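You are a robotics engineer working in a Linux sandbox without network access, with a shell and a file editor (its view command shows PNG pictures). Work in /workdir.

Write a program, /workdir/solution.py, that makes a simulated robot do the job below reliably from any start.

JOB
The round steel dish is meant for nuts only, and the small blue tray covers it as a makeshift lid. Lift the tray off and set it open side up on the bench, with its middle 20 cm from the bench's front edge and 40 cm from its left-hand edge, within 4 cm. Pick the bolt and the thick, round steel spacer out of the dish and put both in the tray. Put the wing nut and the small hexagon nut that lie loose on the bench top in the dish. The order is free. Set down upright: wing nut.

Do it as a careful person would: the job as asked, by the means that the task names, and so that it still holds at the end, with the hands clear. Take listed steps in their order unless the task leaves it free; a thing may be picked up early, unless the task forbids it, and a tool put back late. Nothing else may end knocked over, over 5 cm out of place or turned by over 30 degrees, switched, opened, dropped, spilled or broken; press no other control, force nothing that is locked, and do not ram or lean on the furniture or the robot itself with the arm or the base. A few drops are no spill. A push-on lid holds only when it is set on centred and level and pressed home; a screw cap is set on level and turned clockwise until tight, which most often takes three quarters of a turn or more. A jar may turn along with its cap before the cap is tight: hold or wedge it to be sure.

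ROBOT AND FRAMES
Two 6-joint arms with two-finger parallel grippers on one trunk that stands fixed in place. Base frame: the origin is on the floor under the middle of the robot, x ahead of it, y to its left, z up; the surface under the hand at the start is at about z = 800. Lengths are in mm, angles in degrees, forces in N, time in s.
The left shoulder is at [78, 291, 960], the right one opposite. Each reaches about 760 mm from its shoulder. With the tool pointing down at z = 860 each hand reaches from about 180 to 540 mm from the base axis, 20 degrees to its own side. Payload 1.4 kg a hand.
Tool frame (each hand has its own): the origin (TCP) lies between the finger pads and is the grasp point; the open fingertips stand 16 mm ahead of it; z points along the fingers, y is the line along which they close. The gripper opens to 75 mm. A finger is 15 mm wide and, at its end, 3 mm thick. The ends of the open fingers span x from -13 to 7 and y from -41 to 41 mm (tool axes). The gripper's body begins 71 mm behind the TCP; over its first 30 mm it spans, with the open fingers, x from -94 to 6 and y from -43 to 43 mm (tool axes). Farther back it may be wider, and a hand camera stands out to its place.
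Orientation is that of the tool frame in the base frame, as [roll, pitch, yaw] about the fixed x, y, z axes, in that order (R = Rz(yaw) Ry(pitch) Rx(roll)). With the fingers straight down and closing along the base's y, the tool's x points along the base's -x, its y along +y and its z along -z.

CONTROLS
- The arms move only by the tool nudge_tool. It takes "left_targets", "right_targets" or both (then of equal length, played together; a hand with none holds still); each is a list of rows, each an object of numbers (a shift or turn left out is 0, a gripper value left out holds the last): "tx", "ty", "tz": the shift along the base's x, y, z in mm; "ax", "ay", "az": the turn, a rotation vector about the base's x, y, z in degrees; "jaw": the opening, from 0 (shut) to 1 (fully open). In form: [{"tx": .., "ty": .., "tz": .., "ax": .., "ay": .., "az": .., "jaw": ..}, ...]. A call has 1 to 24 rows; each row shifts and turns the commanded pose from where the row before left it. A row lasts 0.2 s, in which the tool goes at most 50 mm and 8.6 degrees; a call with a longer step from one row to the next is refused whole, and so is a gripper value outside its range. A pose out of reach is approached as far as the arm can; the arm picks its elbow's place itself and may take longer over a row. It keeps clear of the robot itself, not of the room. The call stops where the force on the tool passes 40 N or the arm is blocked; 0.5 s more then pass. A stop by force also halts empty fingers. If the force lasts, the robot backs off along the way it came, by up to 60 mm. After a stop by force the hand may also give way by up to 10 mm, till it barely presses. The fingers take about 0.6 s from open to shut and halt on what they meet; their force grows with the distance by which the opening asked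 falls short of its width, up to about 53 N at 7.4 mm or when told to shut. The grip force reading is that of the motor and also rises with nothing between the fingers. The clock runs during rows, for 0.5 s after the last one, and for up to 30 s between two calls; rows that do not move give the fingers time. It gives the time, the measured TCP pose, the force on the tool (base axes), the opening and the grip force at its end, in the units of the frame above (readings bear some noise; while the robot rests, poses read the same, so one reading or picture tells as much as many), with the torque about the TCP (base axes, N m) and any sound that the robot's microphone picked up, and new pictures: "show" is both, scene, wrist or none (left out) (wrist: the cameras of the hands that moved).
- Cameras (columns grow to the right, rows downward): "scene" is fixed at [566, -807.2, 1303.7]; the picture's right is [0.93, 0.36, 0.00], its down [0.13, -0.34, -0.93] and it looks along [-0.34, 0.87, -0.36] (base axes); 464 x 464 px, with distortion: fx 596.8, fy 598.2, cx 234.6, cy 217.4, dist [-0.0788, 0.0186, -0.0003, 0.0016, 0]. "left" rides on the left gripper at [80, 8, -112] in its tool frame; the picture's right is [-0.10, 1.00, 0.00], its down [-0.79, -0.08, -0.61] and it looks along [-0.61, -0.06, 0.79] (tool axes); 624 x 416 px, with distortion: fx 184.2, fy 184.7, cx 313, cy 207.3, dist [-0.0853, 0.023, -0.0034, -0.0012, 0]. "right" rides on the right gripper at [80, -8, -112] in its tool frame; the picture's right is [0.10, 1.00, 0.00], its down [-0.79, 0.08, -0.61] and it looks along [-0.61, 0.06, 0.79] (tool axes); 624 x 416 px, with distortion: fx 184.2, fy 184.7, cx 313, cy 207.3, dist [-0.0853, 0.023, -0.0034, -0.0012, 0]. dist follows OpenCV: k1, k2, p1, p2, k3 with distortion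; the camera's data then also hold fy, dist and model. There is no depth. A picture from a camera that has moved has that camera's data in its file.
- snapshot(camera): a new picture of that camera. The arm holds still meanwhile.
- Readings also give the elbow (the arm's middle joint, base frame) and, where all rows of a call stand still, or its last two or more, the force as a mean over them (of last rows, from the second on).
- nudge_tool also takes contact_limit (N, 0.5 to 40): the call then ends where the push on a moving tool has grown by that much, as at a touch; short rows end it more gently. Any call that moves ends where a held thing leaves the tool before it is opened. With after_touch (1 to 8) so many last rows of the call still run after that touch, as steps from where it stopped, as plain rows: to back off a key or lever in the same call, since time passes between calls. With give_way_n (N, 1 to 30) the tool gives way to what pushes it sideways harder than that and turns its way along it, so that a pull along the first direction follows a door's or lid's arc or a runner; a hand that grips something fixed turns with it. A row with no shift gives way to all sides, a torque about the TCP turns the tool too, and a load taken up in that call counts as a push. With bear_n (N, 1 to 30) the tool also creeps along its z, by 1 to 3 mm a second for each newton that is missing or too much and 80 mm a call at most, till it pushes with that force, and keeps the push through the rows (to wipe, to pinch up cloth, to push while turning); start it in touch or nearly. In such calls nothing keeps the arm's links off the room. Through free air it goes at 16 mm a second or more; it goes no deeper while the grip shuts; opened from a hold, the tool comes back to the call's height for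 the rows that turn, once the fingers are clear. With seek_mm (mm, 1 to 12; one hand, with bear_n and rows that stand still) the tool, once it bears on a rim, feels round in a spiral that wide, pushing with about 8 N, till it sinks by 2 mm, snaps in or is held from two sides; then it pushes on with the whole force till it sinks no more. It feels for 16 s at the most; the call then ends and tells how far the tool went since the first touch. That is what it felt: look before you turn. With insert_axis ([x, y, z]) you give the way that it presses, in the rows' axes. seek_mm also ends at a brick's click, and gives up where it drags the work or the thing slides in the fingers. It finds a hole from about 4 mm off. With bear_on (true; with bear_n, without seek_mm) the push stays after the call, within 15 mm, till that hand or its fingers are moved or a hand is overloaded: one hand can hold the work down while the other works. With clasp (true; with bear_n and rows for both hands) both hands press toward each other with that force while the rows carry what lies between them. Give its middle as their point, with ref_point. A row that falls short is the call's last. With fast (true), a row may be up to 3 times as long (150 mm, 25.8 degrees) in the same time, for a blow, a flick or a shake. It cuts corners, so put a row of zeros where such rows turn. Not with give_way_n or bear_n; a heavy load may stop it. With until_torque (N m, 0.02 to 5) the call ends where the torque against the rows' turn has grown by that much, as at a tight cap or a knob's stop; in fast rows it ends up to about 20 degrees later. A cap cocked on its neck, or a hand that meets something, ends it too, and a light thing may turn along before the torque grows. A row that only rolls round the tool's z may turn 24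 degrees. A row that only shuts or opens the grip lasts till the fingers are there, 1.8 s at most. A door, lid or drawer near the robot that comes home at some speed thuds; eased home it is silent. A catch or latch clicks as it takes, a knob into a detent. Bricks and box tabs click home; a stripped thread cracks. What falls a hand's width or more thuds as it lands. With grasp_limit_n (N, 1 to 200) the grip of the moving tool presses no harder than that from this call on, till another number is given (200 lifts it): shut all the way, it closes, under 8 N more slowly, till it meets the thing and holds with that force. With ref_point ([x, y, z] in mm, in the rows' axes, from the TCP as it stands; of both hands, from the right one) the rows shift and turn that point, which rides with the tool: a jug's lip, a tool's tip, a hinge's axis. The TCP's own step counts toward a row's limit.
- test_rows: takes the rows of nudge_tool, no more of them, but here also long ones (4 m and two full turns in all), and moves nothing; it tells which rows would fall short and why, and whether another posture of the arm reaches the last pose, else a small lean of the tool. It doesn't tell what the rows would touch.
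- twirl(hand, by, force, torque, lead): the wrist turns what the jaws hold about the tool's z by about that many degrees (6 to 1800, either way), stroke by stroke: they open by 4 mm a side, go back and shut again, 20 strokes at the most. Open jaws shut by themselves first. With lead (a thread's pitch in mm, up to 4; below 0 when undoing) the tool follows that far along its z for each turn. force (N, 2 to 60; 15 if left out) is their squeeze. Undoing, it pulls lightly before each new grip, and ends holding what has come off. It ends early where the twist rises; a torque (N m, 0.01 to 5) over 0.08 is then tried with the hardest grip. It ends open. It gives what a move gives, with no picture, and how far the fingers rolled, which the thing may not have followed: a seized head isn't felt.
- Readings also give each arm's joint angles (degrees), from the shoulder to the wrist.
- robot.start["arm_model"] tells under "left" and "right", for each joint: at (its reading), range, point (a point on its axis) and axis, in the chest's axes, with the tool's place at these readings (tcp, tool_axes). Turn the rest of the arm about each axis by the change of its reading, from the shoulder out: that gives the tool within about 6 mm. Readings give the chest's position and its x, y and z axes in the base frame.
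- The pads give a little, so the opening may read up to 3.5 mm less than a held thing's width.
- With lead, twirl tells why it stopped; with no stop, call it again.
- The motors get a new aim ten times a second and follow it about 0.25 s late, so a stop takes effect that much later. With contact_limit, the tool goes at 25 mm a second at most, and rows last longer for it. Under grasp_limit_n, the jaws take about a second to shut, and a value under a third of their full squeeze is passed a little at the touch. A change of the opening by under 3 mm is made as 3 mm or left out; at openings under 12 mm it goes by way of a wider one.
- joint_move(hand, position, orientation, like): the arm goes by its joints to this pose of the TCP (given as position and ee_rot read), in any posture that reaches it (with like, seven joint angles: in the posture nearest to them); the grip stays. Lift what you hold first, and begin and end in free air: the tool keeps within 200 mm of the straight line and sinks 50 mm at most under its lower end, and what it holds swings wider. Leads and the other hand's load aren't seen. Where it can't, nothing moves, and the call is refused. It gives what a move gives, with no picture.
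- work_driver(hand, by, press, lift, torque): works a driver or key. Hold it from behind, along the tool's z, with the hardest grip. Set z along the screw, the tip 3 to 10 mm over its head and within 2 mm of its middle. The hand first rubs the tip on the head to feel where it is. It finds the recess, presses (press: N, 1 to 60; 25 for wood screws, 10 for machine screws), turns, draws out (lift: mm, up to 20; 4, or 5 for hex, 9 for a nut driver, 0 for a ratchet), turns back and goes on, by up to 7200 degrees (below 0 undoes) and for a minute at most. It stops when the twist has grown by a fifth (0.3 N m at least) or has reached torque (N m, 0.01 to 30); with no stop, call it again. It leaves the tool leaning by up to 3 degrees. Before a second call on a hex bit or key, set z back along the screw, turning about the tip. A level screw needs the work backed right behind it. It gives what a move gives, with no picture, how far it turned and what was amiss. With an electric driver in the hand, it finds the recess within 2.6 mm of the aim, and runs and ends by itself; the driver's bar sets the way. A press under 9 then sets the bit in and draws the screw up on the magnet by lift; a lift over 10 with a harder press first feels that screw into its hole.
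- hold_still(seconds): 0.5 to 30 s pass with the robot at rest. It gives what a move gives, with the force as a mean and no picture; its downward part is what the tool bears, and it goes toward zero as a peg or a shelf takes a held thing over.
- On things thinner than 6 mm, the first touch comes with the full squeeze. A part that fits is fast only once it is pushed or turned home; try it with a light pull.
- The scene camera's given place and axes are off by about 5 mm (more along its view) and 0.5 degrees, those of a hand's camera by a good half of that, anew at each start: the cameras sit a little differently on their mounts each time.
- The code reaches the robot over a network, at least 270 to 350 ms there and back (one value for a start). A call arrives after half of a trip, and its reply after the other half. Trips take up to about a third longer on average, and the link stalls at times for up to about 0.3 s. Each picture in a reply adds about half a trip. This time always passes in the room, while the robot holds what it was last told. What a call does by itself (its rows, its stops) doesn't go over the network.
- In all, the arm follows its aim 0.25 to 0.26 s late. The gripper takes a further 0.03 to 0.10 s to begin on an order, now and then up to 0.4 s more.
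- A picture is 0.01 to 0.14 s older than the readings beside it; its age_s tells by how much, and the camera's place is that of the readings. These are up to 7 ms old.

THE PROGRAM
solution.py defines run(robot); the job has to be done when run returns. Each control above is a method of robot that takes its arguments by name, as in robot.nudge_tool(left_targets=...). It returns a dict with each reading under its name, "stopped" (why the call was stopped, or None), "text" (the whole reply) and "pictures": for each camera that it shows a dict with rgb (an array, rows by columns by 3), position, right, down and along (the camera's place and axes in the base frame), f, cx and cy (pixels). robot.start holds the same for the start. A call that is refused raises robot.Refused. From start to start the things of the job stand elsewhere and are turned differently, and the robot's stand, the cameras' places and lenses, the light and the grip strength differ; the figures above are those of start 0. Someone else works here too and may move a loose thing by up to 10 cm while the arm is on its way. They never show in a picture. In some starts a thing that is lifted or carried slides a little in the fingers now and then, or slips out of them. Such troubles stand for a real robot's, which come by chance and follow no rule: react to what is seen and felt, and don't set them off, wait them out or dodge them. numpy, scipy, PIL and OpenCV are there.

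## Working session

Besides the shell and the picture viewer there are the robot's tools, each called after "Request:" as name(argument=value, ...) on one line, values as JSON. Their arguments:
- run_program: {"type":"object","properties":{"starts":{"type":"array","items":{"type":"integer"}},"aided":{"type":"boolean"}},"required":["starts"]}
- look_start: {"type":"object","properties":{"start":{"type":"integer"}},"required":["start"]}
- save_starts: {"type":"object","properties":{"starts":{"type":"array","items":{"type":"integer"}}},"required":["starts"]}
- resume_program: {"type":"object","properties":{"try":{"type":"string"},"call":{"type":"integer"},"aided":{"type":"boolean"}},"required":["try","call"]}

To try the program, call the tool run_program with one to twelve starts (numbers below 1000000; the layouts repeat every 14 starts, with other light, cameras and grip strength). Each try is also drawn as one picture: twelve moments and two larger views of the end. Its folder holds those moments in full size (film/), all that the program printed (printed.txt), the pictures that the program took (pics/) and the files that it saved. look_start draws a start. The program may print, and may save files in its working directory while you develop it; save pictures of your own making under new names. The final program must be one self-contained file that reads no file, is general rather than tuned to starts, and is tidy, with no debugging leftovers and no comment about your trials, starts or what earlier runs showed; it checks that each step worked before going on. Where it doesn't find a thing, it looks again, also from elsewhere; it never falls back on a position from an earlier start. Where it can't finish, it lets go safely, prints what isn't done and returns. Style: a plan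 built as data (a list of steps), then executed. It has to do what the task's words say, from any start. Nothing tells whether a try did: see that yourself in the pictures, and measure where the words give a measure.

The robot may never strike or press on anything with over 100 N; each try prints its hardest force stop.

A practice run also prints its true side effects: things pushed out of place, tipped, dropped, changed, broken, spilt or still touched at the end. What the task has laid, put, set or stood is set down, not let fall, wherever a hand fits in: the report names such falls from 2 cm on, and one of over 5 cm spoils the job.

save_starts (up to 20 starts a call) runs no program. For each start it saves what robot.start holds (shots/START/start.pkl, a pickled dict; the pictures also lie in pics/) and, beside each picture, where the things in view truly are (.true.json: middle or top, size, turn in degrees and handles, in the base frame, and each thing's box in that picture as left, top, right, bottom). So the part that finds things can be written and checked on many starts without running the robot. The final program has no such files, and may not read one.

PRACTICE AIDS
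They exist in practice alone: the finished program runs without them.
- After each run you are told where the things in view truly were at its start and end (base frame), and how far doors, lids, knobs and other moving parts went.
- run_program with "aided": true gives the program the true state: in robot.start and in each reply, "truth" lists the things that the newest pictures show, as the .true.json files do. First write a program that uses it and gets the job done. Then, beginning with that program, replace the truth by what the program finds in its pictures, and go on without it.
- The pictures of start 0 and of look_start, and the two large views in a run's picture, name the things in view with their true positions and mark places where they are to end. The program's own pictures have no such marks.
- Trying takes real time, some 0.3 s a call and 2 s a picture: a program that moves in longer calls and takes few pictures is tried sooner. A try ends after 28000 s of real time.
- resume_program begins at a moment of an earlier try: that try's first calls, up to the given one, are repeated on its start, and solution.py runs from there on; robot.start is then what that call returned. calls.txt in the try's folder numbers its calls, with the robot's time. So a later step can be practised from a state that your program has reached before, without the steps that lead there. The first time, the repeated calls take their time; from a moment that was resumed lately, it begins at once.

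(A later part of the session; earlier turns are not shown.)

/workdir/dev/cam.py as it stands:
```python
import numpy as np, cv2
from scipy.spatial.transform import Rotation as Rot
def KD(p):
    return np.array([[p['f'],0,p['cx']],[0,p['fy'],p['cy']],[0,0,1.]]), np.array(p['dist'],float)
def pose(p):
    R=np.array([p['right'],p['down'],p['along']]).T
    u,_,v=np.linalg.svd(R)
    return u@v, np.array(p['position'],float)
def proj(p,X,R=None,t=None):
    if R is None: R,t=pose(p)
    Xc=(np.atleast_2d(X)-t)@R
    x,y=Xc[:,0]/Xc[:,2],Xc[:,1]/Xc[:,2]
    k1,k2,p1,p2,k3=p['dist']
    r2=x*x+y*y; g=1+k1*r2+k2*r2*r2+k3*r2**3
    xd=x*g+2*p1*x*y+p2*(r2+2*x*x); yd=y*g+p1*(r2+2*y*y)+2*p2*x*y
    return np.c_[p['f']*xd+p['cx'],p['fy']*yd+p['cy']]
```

Request:
run_program(starts=[2,7,0], aided=true)

```text
start 2: the program ran to its end; ended at 52 s after 23 calls; force stops 0; side effects: none; picture: runs/003_start2/film.png
truly, at the start (base frame, mm): fuse tray middle [424.0, 20.0, 850.0], turned -90.0 degrees; workbench top top [500.0, -40.0, 800.0], turned -90.0 degrees; fuse tray top [424.0, 20.0, 845.0], turned -90.0 degrees; wing nut middle [316.0, 159.0, 810.0], turned 37.0 degrees; nut dish top [424.0, 20.0, 814.0], turned -90.0 degrees; nut middle [368.0, 199.0, 804.0], turned 146.0 degrees; steel parts dish middle [424.0, 20.0, 821.0], turned -90.0 degrees; insulating tape middle [524.0, 190.0, 809.0], turned -90.0 degrees; flat screwdriver middle [589.0, 10.0, 815.0], turned -94.0 degrees; sponge middle [550.0, -350.0, 816.0]; cross screwdriver middle [644.0, 0.0, 815.0], turned -82.0 degrees
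truly, at the end (base frame, mm): fuse tray middle [424.0, 20.0, 850.0], turned -90.0 degrees; workbench top top [500.0, -40.0, 800.0], turned -90.0 degrees; fuse tray top [424.0, 20.0, 845.0], turned -90.0 degrees; wing nut middle [316.0, 159.0, 810.0], turned 37.0 degrees; nut dish top [424.0, 20.0, 814.0], turned -90.0 degrees; nut middle [368.0, 199.0, 804.0], turned 146.0 degrees; insulating tape middle [524.0, 190.0, 809.0], turned -90.0 degrees; steel parts dish middle [424.0, 20.0, 821.0], turned -90.0 degrees; sponge middle [550.0, -350.0, 816.0]; flat screwdriver middle [589.0, 10.0, 815.0], turned -94.0 degrees; mains lead plug middle [583.0, -450.0, 825.0], turned -90.0 degrees; cross screwdriver middle [644.0, 0.0, 815.0], turned -82.0 degrees; fan start button middle [748.0, -205.0, 876.0], slid to -0.0 (shut 0.0, open 4.0); fan stop button middle [748.0, -265.0, 876.0], slid to -0.0 (shut 0.0, open 4.0)
truly, parts that move: fan start button slides from 0 (shut) to 4 (open) mm: -0 at the start, -0 to -0 on the way, -0 at the end; fan stop button slides from 0 (shut) to 4 (open) mm: -0 at the start, -0 to -0 on the way, -0 at the end; heater dial turns from 0 (shut) to 270 (open) degrees: 0 at the start, 0 to 0 on the way, 0 at the end; bench socket knob turns from -45 (shut) to 45 (open) degrees: 45 at the start, 45 to 45 on the way, 45 at the end; fan wheel turns from 0 (shut) to 360 (open) degrees: 0 at the start, 0 to 0 on the way, 0 at the end
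 483 -146  930] err [-2.   1.   2.2] rot [ 0.1 -0.2 -0.1] F [-6.5, -2.0, -1.4] gap 75.0 0.0 q [20.2, 36.1, 0.0, 67.0, 61.6, 90.0, 0.3] None t 34.9
l [530 129 930] err [-1.5  0.7  3.9] rot [ 0.3 -0.3 -0.1] F [-9.6, 3.7, -2.9] gap 75.0 0.1 q [20.1, 38.2, 0.0, 64.9, 51.7, 90.3, -0.2] None t 36.9
r [ 530 -129  930] err [-3.1  0.9  3.6] rot [ 0.1  0.3 -0.1] F [0.2, -0.4, 1.4] gap 75.0 0.1 q [20.2, 38.6, 0.0, 64.3, 52.4, 90.0, 0.4] None t 36.9
l [455 156 930] err [ 1.2 -0.7 -3.6] rot [-0.2  0.2 -0.3] F [4.9, -2.1, 0.6] gap 75.0 0.0 q [24.6, 30.5, 0.0, 77.9, 57.6, 102.8, 4.3] None t 38.9
r [ 455 -156  930] err [ 3.4  2.  -3.6] rot [0.1 0.  0.3] F [3.2, 2.4, 0.1] gap 75.0 0.1 q [24.7, 31.0, 0.0, 77.3, 57.7, 103.0, 4.3] None t 38.9
l [455 156 930] err [-0.5 -0.1  0.8] rot [ 0.2 -0.4  0.4] F [-2.6, -0.4, -0.8] gap 75.0 0.1 q [15.5, 29.5, 0.0, 78.4, 57.6, 77.3, -4.2] None t 41.3
r [ 455 -156  930] err [-0.2  0.6 -0.8] rot [-0.3 -0.  -0.1] F [0.7, 0.6, 0.7] gap 75.0 0.0 q [15.5, 30.1, 0.0, 77.9, 58.0, 77.2, -4.4] None t 41.3
l [455 156 930] err [ 0.1  0.2 -2.4] rot [-0.3  0.6 -0.5] F [6.4, -3.0, 1.1] gap 75.0 0.0 q [19.8, 29.7, 0.0, 78.1, 57.7, 89.3, -0.6] None t 43.2
r [ 455 -156  930] err [-0.5 -0.7 -4.5] rot [0.  0.8 0.4] F [1.5, -0.1, -1.5] gap 75.0 0.2 q [19.8, 29.7, 0.0, 78.6, 57.3, 89.6, -0.5] None t 43.2
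l [370 187 930] err [-0.1 -0.6 -2.6] rot [-0.1  0.4 -0.2] F [3.9, -1.7, 0.8] gap 75.0 0.1 q [20.0, 23.5, 0.0, 88.1, 68.6, 89.8, -0.2] None t 45.4
r [ 370 -187  930] err [ 2.1 -1.  -2.8] rot [-0.1  0.2  0.1] F [1.5, 0.6, -0.8] gap 75.0 0.1 q [19.8, 23.8, 0.0, 87.7, 68.6, 90.0, -0.3] None t 45.4
l [296 190 930] err [ 1.   0.7 -0.7] rot [ 0.   0.6 -0.2] F [3.5, -0.2, 1.1] gap 75.0 0.0 q [21.2, 8.0, 0.0, 107.8, 64.8, 89.8, 21.0] None t 47.6
r [ 296 -190  930] err [ 1.7 -1.1 -0.1] rot [0.1 0.1 0.3] F [3.7, 0.3, 1.3] gap 75.0 0.1 q [21.1, 7.6, 0.0, 108.0, 64.5, 89.9, 20.8] None t 47.6
l [296 190 910] err [-0.4  0.4  0.1] rot [ 0.1 -0.5 -0.2] F [-3.8, 1.4, -1.1] gap 75.0 0.0 q [19.8, 16.6, 0.0, 104.0, 68.4, 86.9, 19.3] None t 49.6
r [ 296 -190  910] err [-0.9 -1.3  0.3] rot [-0.2 -0.1 -0.1] F [-2.9, 0.9, 0.1] gap 75.0 0.0 q [19.6, 16.7, 0.0, 103.9, 68.8, 86.9, 19.4] None t 49.6
l [323 204 990] err [-0.5 -2.1 -4.5] rot [0.2 0.9 0.2] F [-1.1, 0.2, -2.1] gap 75.0 0.1 q [17.7, 11.7, 0.0, 90.6, 78.7, 89.9, 17.8] None t 51.8
r [ 323 -204  990] err [-0.3  0.1 -4.5] rot [ 0.   0.7 -0.2] F [-0.8, 0.0, -2.8] gap 75.0 0.0 q [17.2, 11.3, 0.0, 91.0, 78.3, 89.8, 17.4] None t 51.8

start 7: the program ran to its end; ended at 52 s after 23 calls; force stops 0; side effects: none; picture: runs/003_start7/film.png
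truly, at the start (base frame, mm): fuse tray middle [403.0, 20.0, 850.0], turned -90.0 degrees; workbench top top [550.0, -40.0, 800.0], turned -90.0 degrees; fuse tray top [403.0, 20.0, 845.0], turned -90.0 degrees; wing nut middle [418.0, 199.0, 810.0], turned 177.0 degrees; nut dish top [403.0, 20.0, 814.0], turned -90.0 degrees; nut middle [387.0, 166.0, 804.0], turned -84.0 degrees; steel parts dish middle [403.0, 20.0, 821.0], turned -90.0 degrees; insulating tape middle [503.0, 190.0, 809.0], turned -90.0 degrees; flat screwdriver middle [568.0, 10.0, 815.0], turned -94.0 degrees; cross screwdriver middle [623.0, 0.0, 815.0], turned -82.0 degrees; sponge middle [600.0, -350.0, 816.0]
truly, at the end (base frame, mm): fuse tray middle [403.0, 20.0, 850.0], turned -90.0 degrees; workbench top top [550.0, -40.0, 800.0], turned -90.0 degrees; fuse tray top [403.0, 20.0, 845.0], turned -90.0 degrees; wing nut middle [418.0, 199.0, 810.0], turned 177.0 degrees; nut dish top [403.0, 20.0, 814.0], turned -90.0 degrees; nut middle [387.0, 166.0, 804.0], turned -84.0 degrees; insulating tape middle [503.0, 190.0, 809.0], turned -90.0 degrees; steel parts dish middle [403.0, 20.0, 821.0], turned -90.0 degrees; flat screwdriver middle [568.0, 10.0, 815.0], turned -94.0 degrees; sponge middle [600.0, -350.0, 816.0]; cross screwdriver middle [623.0, 0.0, 815.0], turned -82.0 degrees; mains lead plug middle [633.0, -450.0, 825.0], turned -90.0 degrees
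truly, parts that move: fan start button slides from 0 (shut) to 4 (open) mm: -0 at the start, -0 to -0 on the way, -0 at the end; fan stop button slides from 0 (shut) to 4 (open) mm: -0 at the start, -0 to -0 on the way, -0 at the end; heater dial turns from 0 (shut) to 270 (open) degrees: 0 at the start, 0 to 0 on the way, 0 at the end; bench socket knob turns from -45 (shut) to 45 (open) degrees: 45 at the start, 45 to 45 on the way, 45 at the end
30] err [0.3 1.1 2.4] rot [ 0.4 -0.7  0.2] F [-7.3, -1.7, -1.7] gap 74.9 0.1 q [20.1, 36.1, 0.0, 67.2, 61.0, 89.9, -0.1] None t 34.8
l [530 129 930] err [-0.4 -0.9  2.3] rot [-0.1 -0.2  0.1] F [1.2, -0.5, 1.2] gap 74.9 0.1 q [20.1, 38.7, 0.0, 64.5, 51.6, 90.1, 0.2] None t 36.8
r [ 530 -129  930] err [-0.8 -0.   2.4] rot [ 0.  -0.1  0.2] F [-5.4, -1.3, -1.3] gap 74.9 0.1 q [20.0, 38.6, 0.0, 64.6, 51.7, 89.9, -0.1] None t 36.8
l [455 156 930] err [ 1.3 -1.7 -2.4] rot [-0.4  0.1 -0.4] F [5.0, -2.5, 1.4] gap 74.9 0.0 q [24.7, 30.4, 0.0, 77.8, 57.7, 102.7, 4.3] None t 38.8
r [ 455 -156  930] err [ 1.7  0.9 -5.2] rot [-0.   0.6  0.1] F [3.6, 2.0, 0.4] gap 74.9 0.0 q [24.6, 31.2, 0.0, 77.2, 58.2, 103.0, 4.6] None t 38.8
l [455 156 930] err [-1.3 -0.4 -1. ] rot [0.3 0.1 0.3] F [-5.4, 0.6, -2.1] gap 74.9 0.1 q [15.5, 29.9, 0.0, 78.3, 57.9, 77.2, -4.3] None t 41.1
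r [ 455 -156  930] err [-0.9  0.8 -2.3] rot [-0.1  0.1 -0.1] F [-0.6, -0.1, -1.0] gap 74.9 0.1 q [15.5, 30.1, 0.0, 78.4, 57.6, 77.0, -4.4] None t 41.1
l [455 156 930] err [ 0.2 -0.5 -4.3] rot [-0.3  0.5 -0.3] F [2.0, -0.4, -0.4] gap 74.9 0.1 q [19.8, 29.7, 0.0, 78.6, 57.1, 89.4, -0.3] None t 43.1
r [ 455 -156  930] err [-0.2 -0.2 -4.2] rot [-0.   0.6 -0. ] F [7.6, 2.3, -0.1] gap 74.9 0.1 q [19.9, 29.8, 0.0, 78.4, 57.4, 89.8, 0.0] None t 43.1
l [370 187 930] err [ 1.  -1.  -3.1] rot [-0.1  0.4 -0.1] F [2.5, -1.2, -0.4] gap 74.9 0.1 q [20.0, 24.0, 0.0, 87.6, 68.8, 89.8, -0.1] None t 45.3
r [ 370 -187  930] err [-0.9 -0.9 -2.7] rot [-0.   0.4 -0.1] F [-0.6, 0.4, -1.4] gap 74.9 0.0 q [19.9, 23.4, 0.0, 88.4, 68.6, 89.9, 0.0] None t 45.3
l [296 190 930] err [ 0.6  0.9 -0.8] rot [-0.1  0.4 -0.1] F [2.7, -1.7, 1.8] gap 74.9 0.0 q [21.1, 7.7, 0.0, 108.1, 64.6, 89.7, 21.0] None t 47.5
r [ 296 -190  930] err [-0.  -0.1 -2. ] rot [-0.1  0.6  0. ] F [3.8, 1.2, 0.3] gap 74.9 0.1 q [21.3, 8.0, 0.0, 108.0, 64.6, 89.9, 21.3] None t 47.5
l [296 190 910] err [-1.2  0.5  0.3] rot [ 0.3 -0.5 -0.1] F [-3.7, 0.2, -0.5] gap 74.9 0.0 q [19.9, 16.4, 0.0, 104.2, 68.4, 87.1, 19.6] None t 49.5
r [ 296 -190  910] err [-0.5  1.2  0.1] rot [-0.1 -0.8  0.1] F [-5.3, -0.9, 0.2] gap 74.9 0.1 q [20.0, 16.4, 0.0, 104.2, 68.1, 87.0, 19.7] None t 49.5
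l [323 204 990] err [-1.6 -2.9 -3.8] rot [ 0.   0.7 -0.1] F [-0.9, -0.4, -1.2] gap 74.9 0.0 q [17.8, 11.3, 0.0, 90.9, 78.5, 89.8, 17.7] None t 51.7
r [ 323 -204  990] err [-1.7  1.6 -4.5] rot [ 0.3  0.8 -0.2] F [0.1, -0.2, -2.1] gap 74.9 0.1 q [17.4, 11.2, 0.0, 91.2, 78.3, 89.4, 17.5] None t 51.7

start 0: the program ran to its end; ended at 54 s after 23 calls; force stops 0; side effects: none; picture: runs/003_start0/film.png
truly, at the start (base frame, mm): fuse tray middle [353.0, 70.0, 850.0], turned -90.0 degrees; workbench top top [450.0, 10.0, 800.0], turned -90.0 degrees; fuse tray top [353.0, 70.0, 845.0], turned -90.0 degrees; steel spacer middle [353.0, 40.0, 821.0], turned -90.0 degrees; wing nut middle [227.0, 158.0, 810.0], turned 104.0 degrees; nut dish top [353.0, 70.0, 814.0], turned -90.0 degrees; nut middle [403.0, 175.0, 804.0], turned 29.0 degrees; steel parts dish middle [353.0, 70.0, 821.0], turned -90.0 degrees; insulating tape middle [453.0, 240.0, 809.0], turned -90.0 degrees; flat screwdriver middle [518.0, 60.0, 815.0], turned -94.0 degrees; cross screwdriver middle [573.0, 50.0, 815.0], turned -82.0 degrees; sponge middle [500.0, -300.0, 816.0]
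truly, at the end (base frame, mm): fuse tray middle [353.0, 70.0, 850.0], turned -90.0 degrees; workbench top top [450.0, 10.0, 800.0], turned -90.0 degrees; fuse tray top [353.0, 70.0, 845.0], turned -90.0 degrees; steel spacer middle [353.0, 40.0, 821.0], turned -90.0 degrees; wing nut middle [227.0, 158.0, 810.0], turned 104.0 degrees; nut dish top [353.0, 70.0, 814.0], turned -90.0 degrees; nut middle [403.0, 175.0, 804.0], turned 29.0 degrees; steel parts dish middle [353.0, 70.0, 821.0], turned -90.0 degrees; insulating tape middle [453.0, 240.0, 809.0], turned -90.0 degrees; sponge middle [500.0, -300.0, 816.0]; flat screwdriver middle [518.0, 60.0, 815.0], turned -94.0 degrees; mains lead plug middle [533.0, -400.0, 825.0], turned -90.0 degrees; cross screwdriver middle [573.0, 50.0, 815.0], turned -82.0 degrees; fan stop button middle [698.0, -215.0, 876.0], slid to -0.0 (shut 0.0, open 4.0); fan start button middle [698.0, -155.0, 876.0], slid to -0.0 (shut 0.0, open 4.0); bench socket knob middle [570.0, -475.0, 832.0], turned to 45.0 degrees (shut -45.0, open 45.0)
truly, parts that move: fan stop button slides from 0 (shut) to 4 (open) mm: -0 at the start, -0 to -0 on the way, -0 at the end; fan start button slides from 0 (shut) to 4 (open) mm: -0 at the start, -0 to -0 on the way, -0 at the end; bench socket knob turns from -45 (shut) to 45 (open) degrees: 45 at the start, 45 to 45 on the way, 45 at the end; heater dial turns from 0 (shut) to 270 (open) degrees: 0 at the start, 0 to 0 on the way, 0 at the end; fan wheel turns from 0 (shut) to 360 (open) degrees: 0 at the start, 0 to 0 on the way, 0 at the end; fuse test button slides from 0 (shut) to 4 (open) mm: -0 at the start, -0 to -0 on the way, -0 at the end; top middle parts cabinet drawer slides from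 0 (shut) to 125 (open) mm: 0 at the start, 0 to 0 on the way, 0 at the end
 483 -146  930] err [-2.4  1.4  4.3] rot [ 0.2 -0.3  0. ] F [-5.9, -1.9, -2.2] gap 75.0 0.1 q [20.2, 35.9, 0.0, 67.1, 61.7, 90.0, 0.3] None t 36.1
l [530 129 930] err [-1.  -0.7  4.8] rot [-0.1  0.1 -0. ] F [-6.0, 1.9, -1.6] gap 75.0 0.1 q [20.1, 38.9, 0.0, 63.6, 52.6, 89.9, 0.0] None t 38.1
r [ 530 -129  930] err [-3.7  0.7  3.6] rot [ 0.   0.2 -0.1] F [-6.0, -2.2, -1.7] gap 75.0 0.0 q [20.2, 38.3, 0.0, 64.8, 52.1, 90.0, 0.3] None t 38.1
l [455 156 930] err [ 1.8  0.6 -1.7] rot [-0.3  0.3 -0.2] F [5.1, -1.6, 0.9] gap 75.0 0.1 q [24.4, 30.6, 0.0, 77.4, 58.1, 102.7, 4.2] None t 40.2
r [ 455 -156  930] err [ 3.3  1.  -3.5] rot [0.2 0.2 0.2] F [4.5, 2.4, 0.8] gap 75.0 0.1 q [24.5, 30.9, 0.0, 77.3, 57.8, 102.8, 4.3] None t 40.2
l [455 156 930] err [-1.3 -0.6  0. ] rot [0.2 0.1 0.2] F [-2.5, 0.6, -1.4] gap 75.0 0.0 q [15.5, 30.0, 0.0, 77.9, 58.3, 77.1, -4.4] None t 42.6
r [ 455 -156  930] err [-2.2  1.5 -1.6] rot [-0.4  0.3 -0.2] F [-3.4, -0.5, -1.5] gap 75.0 0.0 q [15.7, 30.0, 0.0, 78.2, 58.1, 77.3, -4.2] None t 42.6
l [455 156 930] err [ 0.6  1.3 -3.1] rot [-0.   0.8 -0.1] F [4.6, -1.1, 0.0] gap 75.0 0.1 q [19.7, 30.0, 0.0, 77.9, 57.8, 89.6, -0.3] None t 44.7
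r [ 455 -156  930] err [-0.1 -0.3 -4.5] rot [-0.1  0.6  0.1] F [0.0, 0.2, -1.1] gap 75.0 0.0 q [19.9, 29.8, 0.0, 78.5, 57.3, 89.8, -0.2] None t 44.7
l [370 187 930] err [ 0.3  1.  -1.8] rot [-0.1  0.4 -0.1] F [2.7, -1.1, -0.5] gap 75.0 0.0 q [19.7, 23.5, 0.0, 88.0, 68.8, 89.8, -0.3] None t 47.0
r [ 370 -187  930] err [ 2.4  0.1 -2.9] rot [ 0.   0.2 -0.1] F [4.6, 1.4, 0.8] gap 75.0 0.0 q [19.9, 24.0, 0.0, 87.5, 68.7, 89.9, 0.0] None t 47.0
l [296 190 930] err [0.5 1.5 0.1] rot [ 0.1  0.7 -0.2] F [3.7, -0.4, 1.1] gap 75.0 0.0 q [21.1, 7.9, 0.0, 107.6, 65.1, 89.8, 20.9] None t 49.2
r [ 296 -190  930] err [ 1.1 -0.2 -1.8] rot [ 0.   0.4 -0.1] F [2.3, 0.6, 0.2] gap 75.0 0.1 q [21.3, 7.9, 0.0, 108.1, 64.4, 89.9, 21.3] None t 49.2
l [296 190 910] err [-1.7 -0.   1.2] rot [ 0.1 -0.4  0.2] F [-3.6, 0.8, -1.5] gap 75.0 0.1 q [19.8, 16.4, 0.0, 104.0, 68.7, 86.9, 19.7] None t 51.2
r [ 296 -190  910] err [-1.   0.1  1.1] rot [-0.  -0.3 -0.1] F [-2.7, -0.3, -0.1] gap 75.0 0.1 q [19.8, 16.5, 0.0, 103.9, 68.7, 86.8, 19.6] None t 51.2
l [323 204 990] err [-0.6 -0.4 -4.7] rot [-0.   0.7  0.2] F [0.2, 0.0, -1.3] gap 75.0 0.0 q [17.3, 11.3, 0.0, 91.1, 78.3, 89.8, 17.5] None t 53.5
r [ 323 -204  990] err [-1.4  2.1 -3.4] rot [0.1 0.6 0.1] F [5.1, 1.9, 2.3] gap 75.0 0.1 q [17.6, 11.2, 0.0, 90.9, 78.5, 89.7, 17.5] None t 53.5
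```

```bash
cd /workdir; cat > dev/sfm.py <<'E'
import pickle,numpy as np,cv2,sys,itertools
sys.path.insert(0,'dev')
from cam import *
from scipy.optimize import least_squares
from scipy.sparse import lil_matrix
run=sys.argv[1]
L=pickle.load(open(f'runs/{run}/log.pkl','rb'))
V=[]
for n,kw,r in L:
    for c in ('left','right'):
        if c in r.get('pictures',{}): V.append((c,r['pictures'][c],r))
print(len(V))
mask=np.full((416,624),255,np.uint8)
cv2.fillPoly(mask,[np.array([(262,170),(280,180),(280,270),(352,270),(352,170),(375,170),(470,265),(440,320),(400,360),(400,416),(235,416),(235,360),(195,320),(165,270)])],0)
sift=cv2.SIFT_create(1500,contrastThreshold=0.015)
K,D=KD(V[0][1])
F=[]
for c,p,r in V:
    g=cv2.cvtColor(p['rgb'],cv2.COLOR_RGB2GRAY)
    m=mask.copy()
    k,d=sift.detectAndCompute(g,m)
    uv=np.array([x.pt for x in k])-0.25
    un=cv2.undistortPointsIter(uv[:,None].astype(np.float64),K,D,None,None,(3,50,1e-7))[:,0]
    F.append((uv,un,np.sqrt(d/d.sum(1,keepdims=True)).astype(np.float32)))
bf=cv2.BFMatcher()
par={}
def find(a):
    while par.setdefault(a,a)!=a: a=par[a]
    return a
for i,j in itertools.combinations(range(len(V)),2):
    Ri,ti=pose(V[i][1]);Rj,tj=pose(V[j][1])
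    if V[i][0]!=V[j][0] and (i//2-j//2)%3: continue
    ms=[m for m,n in bf.knnMatch(F[i][2],F[j][2],k=2) if m.distance<0.75*n.distance]
    if len(ms)<15: continue
    a=F[i][1][[m.queryIdx for m in ms]];b=F[j][1][[m.trainIdx for m in ms]]
    E,inl=cv2.findEssentialMat(a,b,np.eye(3),cv2.USAC_MAGSAC,0.999,0.8/184)
    if inl is None or inl.sum()<14: continue
    for m,o in zip(ms,inl.ravel()):
        if o: par[find((i,m.queryIdx))]=find((j,m.trainIdx))
T={}
for a in list(par): T.setdefault(find(a),[]).append(a)
T=[t for t in T.values() if len(t)>=3 and len({i for i,_ in t})==len(t)]
obs=[[(i,F[i][0][k],F[i][1][k]) for i,k in t] for t in T]
pickle.dump(obs,open(f'runs/{run}/obs.pkl','wb'))
print(len(obs),sum(map(len,obs)))
E
for s in 2 7 0; do python3 dev/sfm.py 003_start$s; done
python3 - <<'E'
import pickle
L=pickle.load(open('/workdir/runs/003_start2/log.pkl','rb'))
print(L[3][2].keys(), L[3][2]['pictures']['left'].keys())
print(L[3][2]['truth'][:2])
E
ls runs/003_start2/pics | head -12; cat runs/003_start2/calls.txt | head -5 | cut -c1-200
```

```text
48
1897 9144
48
1825 9067
48
1895 9571
dict_keys(['stopped', 'text', 'time_s', 'left_position', 'left_ee_rot', 'left_contact_force', 'left_mean force', 'left_moment', 'left_finger_gap', 'left_gripper_force', 'left_joint angles', 'left_elbow', 'right_position', 'right_ee_rot', 'right_contact_force', 'right_mean force', 'right_moment', 'right_finger_gap', 'right_gripper_force', 'right_joint angles', 'right_elbow', "left joints allow a turn about the tool's z of", "right joints allow a turn about the tool's z of", 'chest position', 'chest axes', 'truth', 'pictures']) dict_keys(['position', 'right', 'down', 'along', 'f', 'cx', 'cy', 'fy', 'dist', 'model', 'age_s', 'rgb'])
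[{'name': 'fuse tray', 'centre': [424.0, 20.0, 850.0], 'size': [130.0, 70.0, 16.0], 'yaw': -90.0, 'tilt': 0, 'foot_top_z': [842.0, 858.0]}, {'name': 'workbench top', 'top': [500.0, -40.0, 800.0], 'size': [540.0, 440.0], 'yaw': -90.0}]
000_left.json
000_left.png
000_right.json
000_right.png
000_scene.json
000_scene.png
001_left.json
001_left.png
001_right.json
001_right.png
002_left.json
002_left.png
1 1.7 s nudge_tool
2 3.7 s nudge_tool
3 5.7 s nudge_tool
4 7.7 s nudge_tool
5 9.6 s nudge_tool
```

```bash
cd /workdir; cat > dev/ba.py <<'E'
import pickle,numpy as np,cv2,sys,json
sys.path.insert(0,'dev')
from cam import *
from scipy.ndimage import map_coordinates, gaussian_filter
import scipy.sparse as sp, scipy.sparse.linalg as spl
run=sys.argv[1]; start=int(run.split('start')[1])
L=pickle.load(open(f'runs/{run}/log.pkl','rb'))
V=[(c,r['pictures'][c],r) for n,kw,r in L for c in('left','right') if c in r.get('pictures',{})]
obs=pickle.load(open(f'runs/{run}/obs.pkl','rb'))
K,D=KD(V[0][1])
R=np.array([pose(v[1])[0] for v in V]);T=np.array([pose(v[1])[1] for v in V]);R0=R.copy();T0=T.copy()
top=[t for t in L[0][2]['truth'] if t['name']=='workbench top'][0]['top'];fx,ly=top[0]-260,top[1]+300
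def tri(o):
    A=np.zeros((3,3));b=np.zeros(3)
    for i,uv,un in o:
        d=R[i]@np.r_[un,1];d/=np.linalg.norm(d);M=np.eye(3)-np.outer(d,d);A+=M;b+=M@T[i]
    i,uv,un=o[0];d=R[i]@np.r_[un,1];d/=np.linalg.norm(d)
    X=np.linalg.solve(A+1e-3*np.eye(3),b+1e-3*(T[i]+600*d))
    s=np.clip((X-T[i])@d,150,1500)
    return T[i]+s*d
X=np.array([tri(o) for o in obs])
ci=np.array([i for o in obs for i,_,_ in o]);pi=np.array([k for k,o in enumerate(obs) for _ in o]);U=np.array([un for o in obs for _,_,un in o])
B=np.c_[U,np.ones(len(U))];B/=np.linalg.norm(B,axis=1)[:,None]
E1=np.cross(B,[0,1,0]);E1/=np.linalg.norm(E1,axis=1)[:,None];E2=np.cross(B,E1);EE=np.stack([E1,E2],1)
def skew(v): 
    z=np.zeros(len(v));return np.stack([np.stack([z,-v[:,2],v[:,1]],1),np.stack([v[:,2],z,-v[:,0]],1),np.stack([-v[:,1],v[:,0],z],1)],1)
def und(uv): 
    u=cv2.undistortPointsIter(np.asarray(uv,float)[:,None],K,D,None,None,(3,50,1e-7))[:,0];u=np.c_[u,np.ones(len(u))];return u/np.linalg.norm(u,axis=1)[:,None]
mask=np.full((416,624),255,np.uint8)
cv2.fillPoly(mask,[np.array([(262,165),(375,165),(475,265),(440,320),(400,360),(400,416),(235,416),(235,360),(195,320),(160,270)])],0)
G=[gaussian_filter(cv2.cvtColor(v[1]['rgb'],cv2.COLOR_RGB2GRAY).astype(float),0.7) for v in V]
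def edges(w):
    out=[]
    for i,v in enumerate(V):
        for k,(P0,d,o) in enumerate([([fx,ly,800],[0,-1,0],[-1,0,0]),([fx,ly,800],[1,0,0],[0,1,0])]):
            P0=np.array(P0,float);d=np.array(d,float);o=np.array(o,float)
            if (T[i]-P0)@o>-5: continue
            P=P0+np.arange(10,700 if k==0 else 450,10)[:,None]*d
            c=(P-T[i])@R[i];P=P[c[:,2]>0.5*np.linalg.norm(c,axis=1)]
            if not len(P): continue
            u=proj(v[1],P,R[i],T[i]);t=proj(v[1],P+d,R[i],T[i])-u;n=t[:,::-1]*[1,-1];n/=np.linalg.norm(n,axis=1)[:,None]
            n*=np.sign(((proj(v[1],P+o,R[i],T[i])-u)*n).sum(1))[:,None]
            s=np.arange(-w,w+.1,.25)
            for uu,nn in zip(u,n):
                if not(w+2<uu[0]<622-w and w+2<uu[1]<414-w) or not mask[int(uu[1]),int(uu[0])]: continue
                pr=map_coordinates(G[i],(uu+s[:,None]*nn).T[::-1],order=3,prefilter=False);g=-np.gradient(pr);j=g.argmax()
                if g[j]<5 or j in(0,len(s)-1): continue
                e=s[j]+.25*.5*(g[j-1]-g[j+1])/(g[j-1]-2*g[j]+g[j+1])
                out.append((i,P0,d,und([uu+e*nn])[0]))
    return out
pts=[]
for i,c in enumerate(('left','right')):
    for t in json.load(open(f'shots/{start}/pics/000_{c}.true.json'))['things']:
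        if 'box' not in t: continue
        b=np.array(t['box'],float)
        if not all(mask[int(min(415,y)),int(min(623,x))] for x in b[::2] for y in b[1::2]): continue
        C=np.array(t['centre'])
        if t['name'] in('nut','wing nut'): pts.append((i,C[None],b))
        if t['name']=='sponge' and 0:
            cs=np.array(t['corners']);pts.append((i,np.r_[np.c_[cs[:,:2],[801]*4],np.c_[cs[:,:2],[831]*4]],b))
n=len(V);ed=[]
for it in range(45):
    if it in(15,20,25,30,35): ed=edges({15:14,20:8,25:4,30:3,35:3}[it])
    d=X[pi]-T[ci];dist=np.linalg.norm(d,axis=1);dn=d/dist[:,None]
    Ew=np.einsum('nij,nkj->nki',R[ci],EE)
    r=np.einsum('nki,ni->nk',Ew,dn)*184
    JX=(Ew-np.einsum('nk,ni->nki',r/184,dn))/dist[:,None,None]*184
    Jw=np.einsum('nki,nij->nkj',Ew,skew(dn))*184
    e=np.linalg.norm(r,axis=1);sc=max(0.4,20*0.7**it);w=1/np.sqrt(1+(e/sc)**2)/0.3
    rows=np.repeat(np.arange(2*len(r)),9);cols=np.c_[6*ci[:,None]+np.arange(6),6*n+3*pi[:,None]+np.arange(3)];cols=np.repeat(cols,2,0).ravel()
    J=sp.csr_matrix(((np.concatenate([Jw,-JX,JX],2)*w[:,None,None]).ravel(),(rows,cols)),shape=(2*len(r),6*n+3*len(X)))
    H=(J.T@J);g=J.T@(r*w[:,None]).ravel()
    Hc=np.zeros((6*n,6*n));gc=np.zeros(6*n)
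    for i in range(n):
        s=slice(6*i,6*i+6);W=np.r_[[1/np.radians(10)]*3,[1/60]*3]**2
        Hc[s,s]+=np.diag(W);gc[s]+=W*np.r_[Rot.from_matrix(R[i]@R0[i].T).as_rotvec(),T[i]-T0[i]]
    er=[]
    for i,P0,dd,b in ed:
        m=np.cross(P0-T[i],dd);l=np.linalg.norm(m);bw=R[i]@b;rr=m@bw/l*184;er.append(rr)
        j=np.r_[np.cross(bw,m/l),-np.cross(dd,bw-m*(m@bw)/l**2)/l]*184;ww=1/(1+(rr/(sc*1.5))**2)/0.5**2
        s=slice(6*i,6*i+6);Hc[s,s]+=ww*np.outer(j,j);gc[s]+=ww*j*rr
    pr=[]
    if it>=12:
      for i,P,b in pts:
        def f(x):
            u=proj(V[i][1],P,Rot.from_rotvec(x[:3]).as_matrix()@R[i],T[i]+x[3:]);return (u.min(0)+u.max(0))/2-((b[:2]+b[2:])/2-0.0)
        rr=f(np.zeros(6));j=np.array([(f(np.eye(6)[k]*1e-5)-rr)/1e-5 for k in range(6)]).T;pr.append(rr.round(1))
        s=slice(6*i,6*i+6);Hc[s,s]+=j.T@j/.25;gc[s]+=j.T@rr/.25
    H=H+sp.block_diag([sp.csr_matrix(Hc),sp.identity(3*len(X))*1e-4]);g[:6*n]+=gc
    H=H.tocsr();A=H[:6*n,:6*n].toarray();Bm=H[:6*n,6*n:];C=H[6*n:,6*n:].tobsr((3,3));Ci=sp.bsr_matrix((np.linalg.inv(C.data),C.indices,C.indptr))
    BC=Bm@Ci;dx=np.linalg.solve(A-(BC@Bm.T).toarray(),-g[:6*n]+BC@g[6*n:]);dX=(Ci@(-g[6*n:]-Bm.T@dx)).reshape(-1,3)
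    dx=dx.reshape(-1,6);R=Rot.from_rotvec(dx[:,:3]).as_matrix()@R;T=T+dx[:,3:];X+=dX*np.minimum(1,80/np.linalg.norm(dX,axis=1))[:,None]
print('median',np.median(e),len(ed),np.median(np.abs(er)),pr)
pickle.dump((R,T,X),open(f'runs/{run}/poses.pkl','wb'))
for c in('left','right'):
  for i,v in enumerate(V):
    if v[0]!=c: continue
    r=v[2];dR=R[i]@R0[i].T;tcp=T[i]+dR@(np.array(r[c+'_position'])-T0[i])
    Rt=Rot.from_euler('xyz',r[c+'_ee_rot'],degrees=True)
    w=Rot.from_matrix(dR).as_rotvec(degrees=True)
    if len(sys.argv)>2: print(c[0],np.round(r[c+'_joint angles']).astype(int)[[0,1,3,4,5,6]],'rot',w.round(1),'tool',Rt.inv().apply(w).round(1),'tcp',(tcp-r[c+'_position']).round(1),'cam',(T[i]-T0[i]).round(1),(ci==i).sum())
E
python3 dev/ba.py 003_start2 v; python3 dev/ba.py 003_start7;python3 dev/ba.py 003_start0
```

```text
median 0.1707181351361571 1735 0.05376033343213462 [array([ 0.4, -1.1]), array([-1.3, -0.2])]
l [25  6 94 79 89 25] rot [2.6 4.9 2. ] tool [-2.6  4.9 -2. ] tcp [ 4.8 12.5 -5.7] cam [14.4  4.7  1.1] 205
l [18 10 91 79 90 18] rot [1.7 5.  1.8] tool [-1.8  5.  -1.8] tcp [ 3.   8.  -5.4] cam [12.8  2.2  1.3] 238
l [18 19 80 81 90 18] rot [1.8 5.1 1.9] tool [-1.8  5.1 -1.9] tcp [ 2.9  9.3 -4.8] cam [12.9  3.2  2.2] 242
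l [26 20 84 77 90 26] rot [2.8 4.9 2. ] tool [-2.7  5.  -2. ] tcp [ 4.5 14.  -5.1] cam [14.4  5.8  1.5] 231
l [ 26   6 100  74  90  26] rot [2.7 4.8 1.8] tool [-2.6  4.8 -1.8] tcp [ 4.6 12.6 -5.8] cam [14.2  4.9  0.7] 210
l [ 13   6 100  74  90  13] rot [1.3 5.1 1.9] tool [-1.3  5.1 -1.9] tcp [ 3.3  6.1 -5.1] cam [13.4  1.1  1.8] 221
l [18 19 90 70 90 17] rot [1.8 5.1 2. ] tool [-1.8  5.1 -2. ] tcp [ 3.1 10.  -3.8] cam [13.2  3.8  3.2] 224
l [22 33 72 74 90 22] rot [2.3 5.  2. ] tool [-2.3  5.  -2. ] tcp [ 3.5 13.4 -4.1] cam [13.3  6.1  2.9] 199
l [25 34 70 75 90  0] rot [2.5 4.9 2.1] tool [-0.3  5.5 -2.1] tcp [ 2.4 12.7 -4.3] cam [10.9  5.2  3. ] 320
l [ 29  33  74  74  90 -36] rot [-11.4  -2.4   8.8] tool [  2.8 -11.4  -8.7] tcp [-16.7  53.3  14.3] cam [-33.7  68.4  -3.6] 34
l [ 31  30  80  72  90 -64] rot [3.  4.6 2.1] tool [ 4.9  2.6 -2.1] tcp [-0.  13.6 -6.2] cam [ 6.4  8.3 -3.7] 3
l [25 35 70 75 90  0] rot [2.6 4.9 1.7] tool [-0.2  5.6 -1.7] tcp [ 2.  11.1 -4. ] cam [10.7  4.   3.3] 296
l [20 31 77 72 90 54] rot [1.9 5.1 1.6] tool [-4.4  3.2 -1.6] tcp [ 1.2 13.5 -4.8] cam [12.7  7.9 -0.4] 11
l [25 34 70 75 90  0] rot [2.5 4.9 2.1] tool [-0.3  5.5 -2.1] tcp [ 3.  12.6 -4. ] cam [11.5  5.1  3.4] 314
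l [25 21 91 54 90  0] rot [2.4 5.4 1.9] tool [-0.4  5.9 -1.8] tcp [ 1.4 13.2 -9.1] cam [8.8 6.4 1.3] 239
l [20 36 67 61 90  0] rot [1.8 5.6 1.6] tool [-0.2  5.9 -1.6] tcp [-1.  10.1 -9. ] cam [6.9 4.5 1.7] 248
l [20 38 65 52 90  0] rot [1.6 5.8 1.6] tool [-0.2  6.  -1.6] tcp [ -1.6  10.5 -12.9] cam [ 4.5  5.5 -0.8] 116
l [ 25  30  78  58 103   4] rot [2.  5.2 1.7] tool [-0.6  5.8 -0.5] tcp [ 1.1 13.4 -9.6] cam [8.9 7.1 0.3] 233
l [16 30 78 58 77 -4] rot [1.5 6.  1.6] tool [ 0.2  5.7 -3. ] tcp [-1.1  7.5 -8.7] cam [6.5 2.7 2. ] 151
l [20 30 78 58 89 -1] rot [1.7 5.7 1.8] tool [-0.1  6.  -1.9] tcp [-0.2 11.3 -9.6] cam [7.8 5.5 0.9] 265
l [20 24 88 69 90  0] rot [2.  5.1 1.9] tool [-0.1  5.5 -2. ] tcp [ 2.5  9.7 -4.1] cam [11.7  3.5  3. ] 224
l [ 21   8 108  65  90  21] rot [2.2 5.  2. ] tool [-2.1  5.  -2.1] tcp [ 4.3 11.6 -4.6] cam [14.3  4.5  2.1] 163
l [ 20  17 104  68  87  19] rot [2.3 4.8 1.9] tool [-1.9  4.8 -2.2] tcp [ 5.3 10.  -1. ] cam [15.6  3.1  3.8] 76
l [18 12 91 79 90 18] rot [1.8 5.  1.8] tool [-1.8  5.  -1.8] tcp [ 2.9  8.1 -5.5] cam [12.9  2.2  1.1] 245
r [32 17 82 83 90 31] rot [ 0.7 -3.4  0. ] tool [-0.7 -3.4 -0. ] tcp [-7.8 10.3  2.1] cam [-14.2   8.9  -2.7] 263
r [18 11 90 79 90 18] rot [ 0.2 -3.4  0.1] tool [-0.2 -3.4 -0.1] tcp [-7.2  8.5  2.6] cam [-13.6   8.1  -2.2] 285
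r [18 19 80 81 90 18] rot [ 0.2 -3.4  0.1] tool [-0.2 -3.4 -0.1] tcp [-7.6  7.8  3.2] cam [-13.9   7.3  -1.7] 281
r [26 19 84 76 90 26] rot [ 0.6 -3.4 -0. ] tool [-0.5 -3.4  0. ] tcp [-7.1  9.   2.9] cam [-13.5   8.   -2.1] 248
r [ 26   6 100  74  90  26] rot [ 0.5 -3.4  0.1] tool [-0.5 -3.4 -0.1] tcp [-7.1  9.8  2.5] cam [-13.6   8.6  -2.5] 240
r [ 13   6 100  74  90  13] rot [-0.  -3.4  0. ] tool [-0.  -3.4 -0. ] tcp [-6.5  7.4  2.5] cam [-13.    7.3  -2.5] 242
r [18 20 91 70 90 17] rot [ 0.2 -3.4 -0.1] tool [-0.2 -3.4  0.1] tcp [-6.8  7.   3. ] cam [-13.2   6.8  -1.9] 252
r [22 33 72 74 90 22] rot [ 0.3 -3.4 -0.1] tool [-0.3 -3.4  0.1] tcp [-7.2  7.8  3. ] cam [-13.5   7.3  -2. ] 183
r [25 35 70 75 90  0] rot [ 0.3 -3.3 -0.2] tool [ 1.  -3.1  0.2] tcp [-7.6  6.5  3.1] cam [-13.9   6.1  -1.3] 207
r [ 29  34  73  74  90 -36] rot [  7.2 -15.8  -3. ] tool [ 11.  -13.4   3. ] tcp [-42.   17.4  20.4] cam [-74.4   6.8  -1.4] 3
r [ 31  30  80  72  90 -64] rot [ 0.  -0.4  0. ] tool [ 0.4  0.  -0. ] tcp [ 3.2  0.  -1.9] cam [ 2.4  0.  -1.8] 0
r [25 35 70 75 90  0] rot [ 0.4 -3.2  0.2] tool [ 1.  -3.1 -0.2] tcp [-8.3  8.2  3.3] cam [-14.2   7.2  -1. ] 195
r [20 31 77 72 90 54] rot [-4.4  8.8 34.1] tool [  8.8   4.5 -34.1] tcp [-82.8 158.7  46.6] cam [-78.5 127.1  55.3] 2
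r [25 35 70 75 90  0] rot [ 0.4 -3.2 -0.2] tool [ 1.  -3.   0.1] tcp [-7.3  6.7  3.5] cam [-13.4   6.2  -0.7] 200
r [25 21 91 54 90  0] rot [ 0.4 -3.1 -0.3] tool [ 1.  -3.   0.1] tcp [-8.8  6.2  5.4] cam [-13.7   6.2  -0.1] 162
r [20 36 67 62 90  0] rot [ 0.2 -3.1 -0.1] tool [ 0.9 -3.  -0.2] tcp [-10.5   6.9   5.5] cam [-15.2   6.7  -0.1] 190
r [20 39 64 52 90  0] rot [ 0.1 -3.  -0.2] tool [ 0.9 -2.9 -0.2] tcp [-12.9   6.8   6.3] cam [-16.4   7.    0.4] 103
r [ 25  31  77  58 103   4] rot [ 0.5 -3.  -0.2] tool [ 0.7 -2.9  0.7] tcp [-10.4   7.8   5.4] cam [-14.9   7.6  -0.5] 211
r [16 30 78 58 77 -4] rot [-0.2 -3.2 -0. ] tool [ 1.2 -2.8 -0.9] tcp [-9.3  4.4  4.9] cam [-13.8   4.8   0.1] 128
r [20 30 79 57 90  0] rot [ 0.1 -3.1 -0.2] tool [ 1.  -2.9 -0. ] tcp [-9.3  5.6  5.3] cam [-14.    5.8  -0. ] 210
r [20 24 88 69 90  0] rot [ 0.1 -3.3 -0.1] tool [ 1.  -3.2  0.1] tcp [-6.7  6.7  3.2] cam [-13.2   6.6  -1.2] 180
r [ 21   8 108  64  90  21] rot [ 0.3 -3.4 -0.1] tool [-0.3 -3.4  0.1] tcp [-6.   8.   2.7] cam [-12.5   7.5  -2.3] 216
r [ 20  17 104  69  87  19] rot [ 0.3 -3.8  0.3] tool [-0.2 -3.8 -0.3] tcp [-4.6  9.   0.5] cam [-12.6   8.1  -3.7] 153
r [17 11 91 78 90 17] rot [ 0.2 -3.4  0.2] tool [-0.2 -3.4 -0.2] tcp [-6.9  8.6  2.7] cam [-13.4   8.   -2.2] 282
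median 0.1757808101191131 1359 0.07113743618060707 [array([-1.1, -0.9]), array([-0.2, -0.1])]
median 0.1588383713740303 1089 0.05833981787629505 [array([ 0.6, -1.1]), array([-1.1,  0.2])]
```

```bash
cd /workdir; cat > dev/fitk.py <<'E'
import pickle,numpy as np,sys
sys.path.insert(0,'dev')
from cam import *
from scipy.optimize import least_squares
np.set_printoptions(linewidth=200,suppress=True,precision=2)
def frames(m,q):
    R=np.eye(3);t=np.zeros(3);ax=[];pt=[]
    for a,p,d in zip(m['axis'],m['point'],np.array(q)-m['at']):
        a=np.array(a)
        if not a.any(): continue
        a=a/np.linalg.norm(a);ax.append(R@a);pt.append(R@p+t)
        r=Rot.from_rotvec(a*d,degrees=True).as_matrix()
        t=t+R@(np.array(p)-r@p);R=R@r
    return R@np.array(m['tool_axes']).T, R@m['tcp']+t,np.array(ax),np.array(pt)
J=[0,1,3,4,5,6]
for run in sys.argv[1:]:
    L=pickle.load(open(f'runs/{run}/log.pkl','rb'))
    V=[(c,r['pictures'][c],r) for n,kw,r in L for c in('left','right') if c in r.get('pictures',{})]
    R,T,X=pickle.load(open(f'runs/{run}/poses.pkl','rb'));obs=pickle.load(open(f'runs/{run}/obs.pkl','rb'))
    cnt=np.bincount([i for o in obs for i,_,_ in o],minlength=len(V))
    for c in('left','right'):
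        m=L[0][2]['arm_model'][c]
        I=[i for i,v in enumerate(V) if v[0]==c and cnt[i]>70]
        def model(x,i):
            r=V[i][2];q=np.array(r[c+'_joint angles']);R0,t0,ax,pt=frames(m,q);q=q.copy()
            # gravity-like levers
            lev=np.array([np.cross(ax[k],((pt[3]+t0)/2 if k<3 else t0*.5+pt[3]*.5)-pt[k])[2] for k in range(6)])/300
            q[J]+=x[:6]
            q[[1,3,4]]-=x[12:15]*lev[1:4]
            R1,t1,_,_=frames(m,q)
            Rc,tc=pose(V[i][1]);tc=tc-r['chest position']
            Rm=R0.T@Rc;tm=R0.T@(tc-t0)
            return R1@Rot.from_rotvec(x[6:9],degrees=True).as_matrix()@Rm, t1+R1@(tm+x[9:12])+r['chest position']
        for sag in(1e-3,2):
            def f(x):
                o=[]
                for i in I:
                    Rm,tm=model(x,i);o.append(np.r_[Rot.from_matrix(R[i]@Rm.T).as_rotvec(degrees=True)/0.15,(T[i]-tm)/0.7])
                return np.r_[np.ravel(o),x[:6]/5,x[6:9]/0.4,x[9:12]/2.5,x[12:]/sag]
            s=least_squares(f,np.zeros(15),loss='soft_l1');res=s.fun[:6*len(I)].reshape(-1,6)*([.15]*3+[.7]*3)
            print(run,c,'dq',s.x[:6],'cam',s.x[6:12],'sag',s.x[12:],'\n      rms',res.std(0),'max',np.abs(res).max(0))
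E
python3 dev/fitk.py 003_start2 003_start7 003_start0
```

```text
003_start2 left dq [-1.34  2.21 -1.16  4.97  1.08  0.6 ] cam [  1.01  -0.23   0.03 -13.84  -0.78   1.12] sag [-0.  0.  0.] 
      rms [0.11 0.22 0.15 0.83 1.97 1.92] max [0.22 0.35 0.31 2.01 3.88 3.34]
003_start2 left dq [-1.2   3.28 -6.68  5.41  1.04  0.7 ] cam [  0.95  -0.07  -0.01 -14.58   0.08   4.43] sag [-1.18  6.41 -1.33] 
      rms [0.16 0.17 0.15 0.45 2.02 1.22] max [0.35 0.43 0.31 1.05 3.83 2.2 ]
003_start2 right dq [ 0.98 -1.73  2.23 -3.86  1.55  1.04] cam [-0.44  0.31 -0.13 11.41  4.21 -6.4 ] sag [0. 0. 0.] 
      rms [0.17 0.12 0.11 1.06 1.26 1.22] max [0.41 0.43 0.21 3.53 2.63 2.42]
003_start2 right dq [ 1.01 -2.03  3.26 -3.44  1.09  1.06] cam [ 0.03  0.23 -0.13 11.89  3.62 -5.57] sag [ 0.38 -1.7   5.05] 
      rms [0.12 0.16 0.11 0.87 1.28 0.82] max [0.23 0.44 0.22 2.62 2.86 1.57]
003_start7 left dq [-0.01  0.39  0.61  0.15  1.42 -0.83] cam [  0.37  -0.06   0.16  -6.66 -20.3   -0.03] sag [-0.  0.  0.] 
      rms [0.08 0.16 0.18 2.51 1.68 1.61] max [0.14 0.46 0.44 4.53 3.61 3.99]
003_start7 left dq [ 0.25  1.38 -2.47  0.49  1.22 -0.58] cam [  0.13   0.02   0.16  -6.   -18.17   1.64] sag [-0.76  3.19  1.4 ] 
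      rms [0.08 0.16 0.18 2.14 1.7  1.5 ] max [0.18 0.32 0.43 3.93 3.87 3.83]
003_start7 right dq [-0.55  1.34  1.51  0.79  1.94 -4.83] cam [ -0.81  -0.11  -0.16 -10.31  12.17   1.63] sag [-0.  0.  0.] 
      rms [0.1  0.19 0.13 2.67 2.48 2.  ] max [0.16 0.38 0.32 5.43 5.26 3.48]
003_start7 right dq [-0.15  4.1  -6.19  1.85  2.18 -4.45] cam [-1.01  0.06 -0.16 -8.44  9.67  6.33] sag [-2.15  7.74 -0.27] 
      rms [0.12 0.18 0.13 1.79 2.34 1.34] max [0.24 0.48 0.3  3.53 5.53 2.5 ]
003_start0 left dq [-0.44 -0.12 -1.06  0.25 -1.31  1.62] cam [ 0.25  0.03 -0.05  3.64  0.74  1.03] sag [0. 0. 0.] 
      rms [0.11 0.13 0.13 0.86 0.68 0.61] max [0.22 0.41 0.23 1.69 1.45 1.31]
003_start0 left dq [-0.6  -1.5   0.55  0.07 -1.79  1.51] cam [-0.22 -0.05  0.    2.16 -0.14  0.83] sag [ 0.89 -1.28  1.4 ] 
      rms [0.1  0.11 0.13 0.58 0.7  0.5 ] max [0.22 0.34 0.24 1.06 1.42 1.14]
003_start0 right dq [ 0.52 -0.27 -0.34 -0.42  2.87  2.1 ] cam [-0.44 -0.43  0.14 -0.17 -6.01 -1.87] sag [0. 0. 0.] 
      rms [0.14 0.1  0.15 0.94 1.38 0.88] max [0.47 0.37 0.33 2.27 4.52 1.67]
003_start0 right dq [ 0.44 -0.9   0.61 -0.42  2.63  2.02] cam [-0.21 -0.53  0.14 -0.72 -5.54 -1.98] sag [ 0.46 -0.96  1.28] 
      rms [0.12 0.1  0.15 0.93 1.39 0.77] max [0.38 0.3  0.33 1.94 4.62 1.63]
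```

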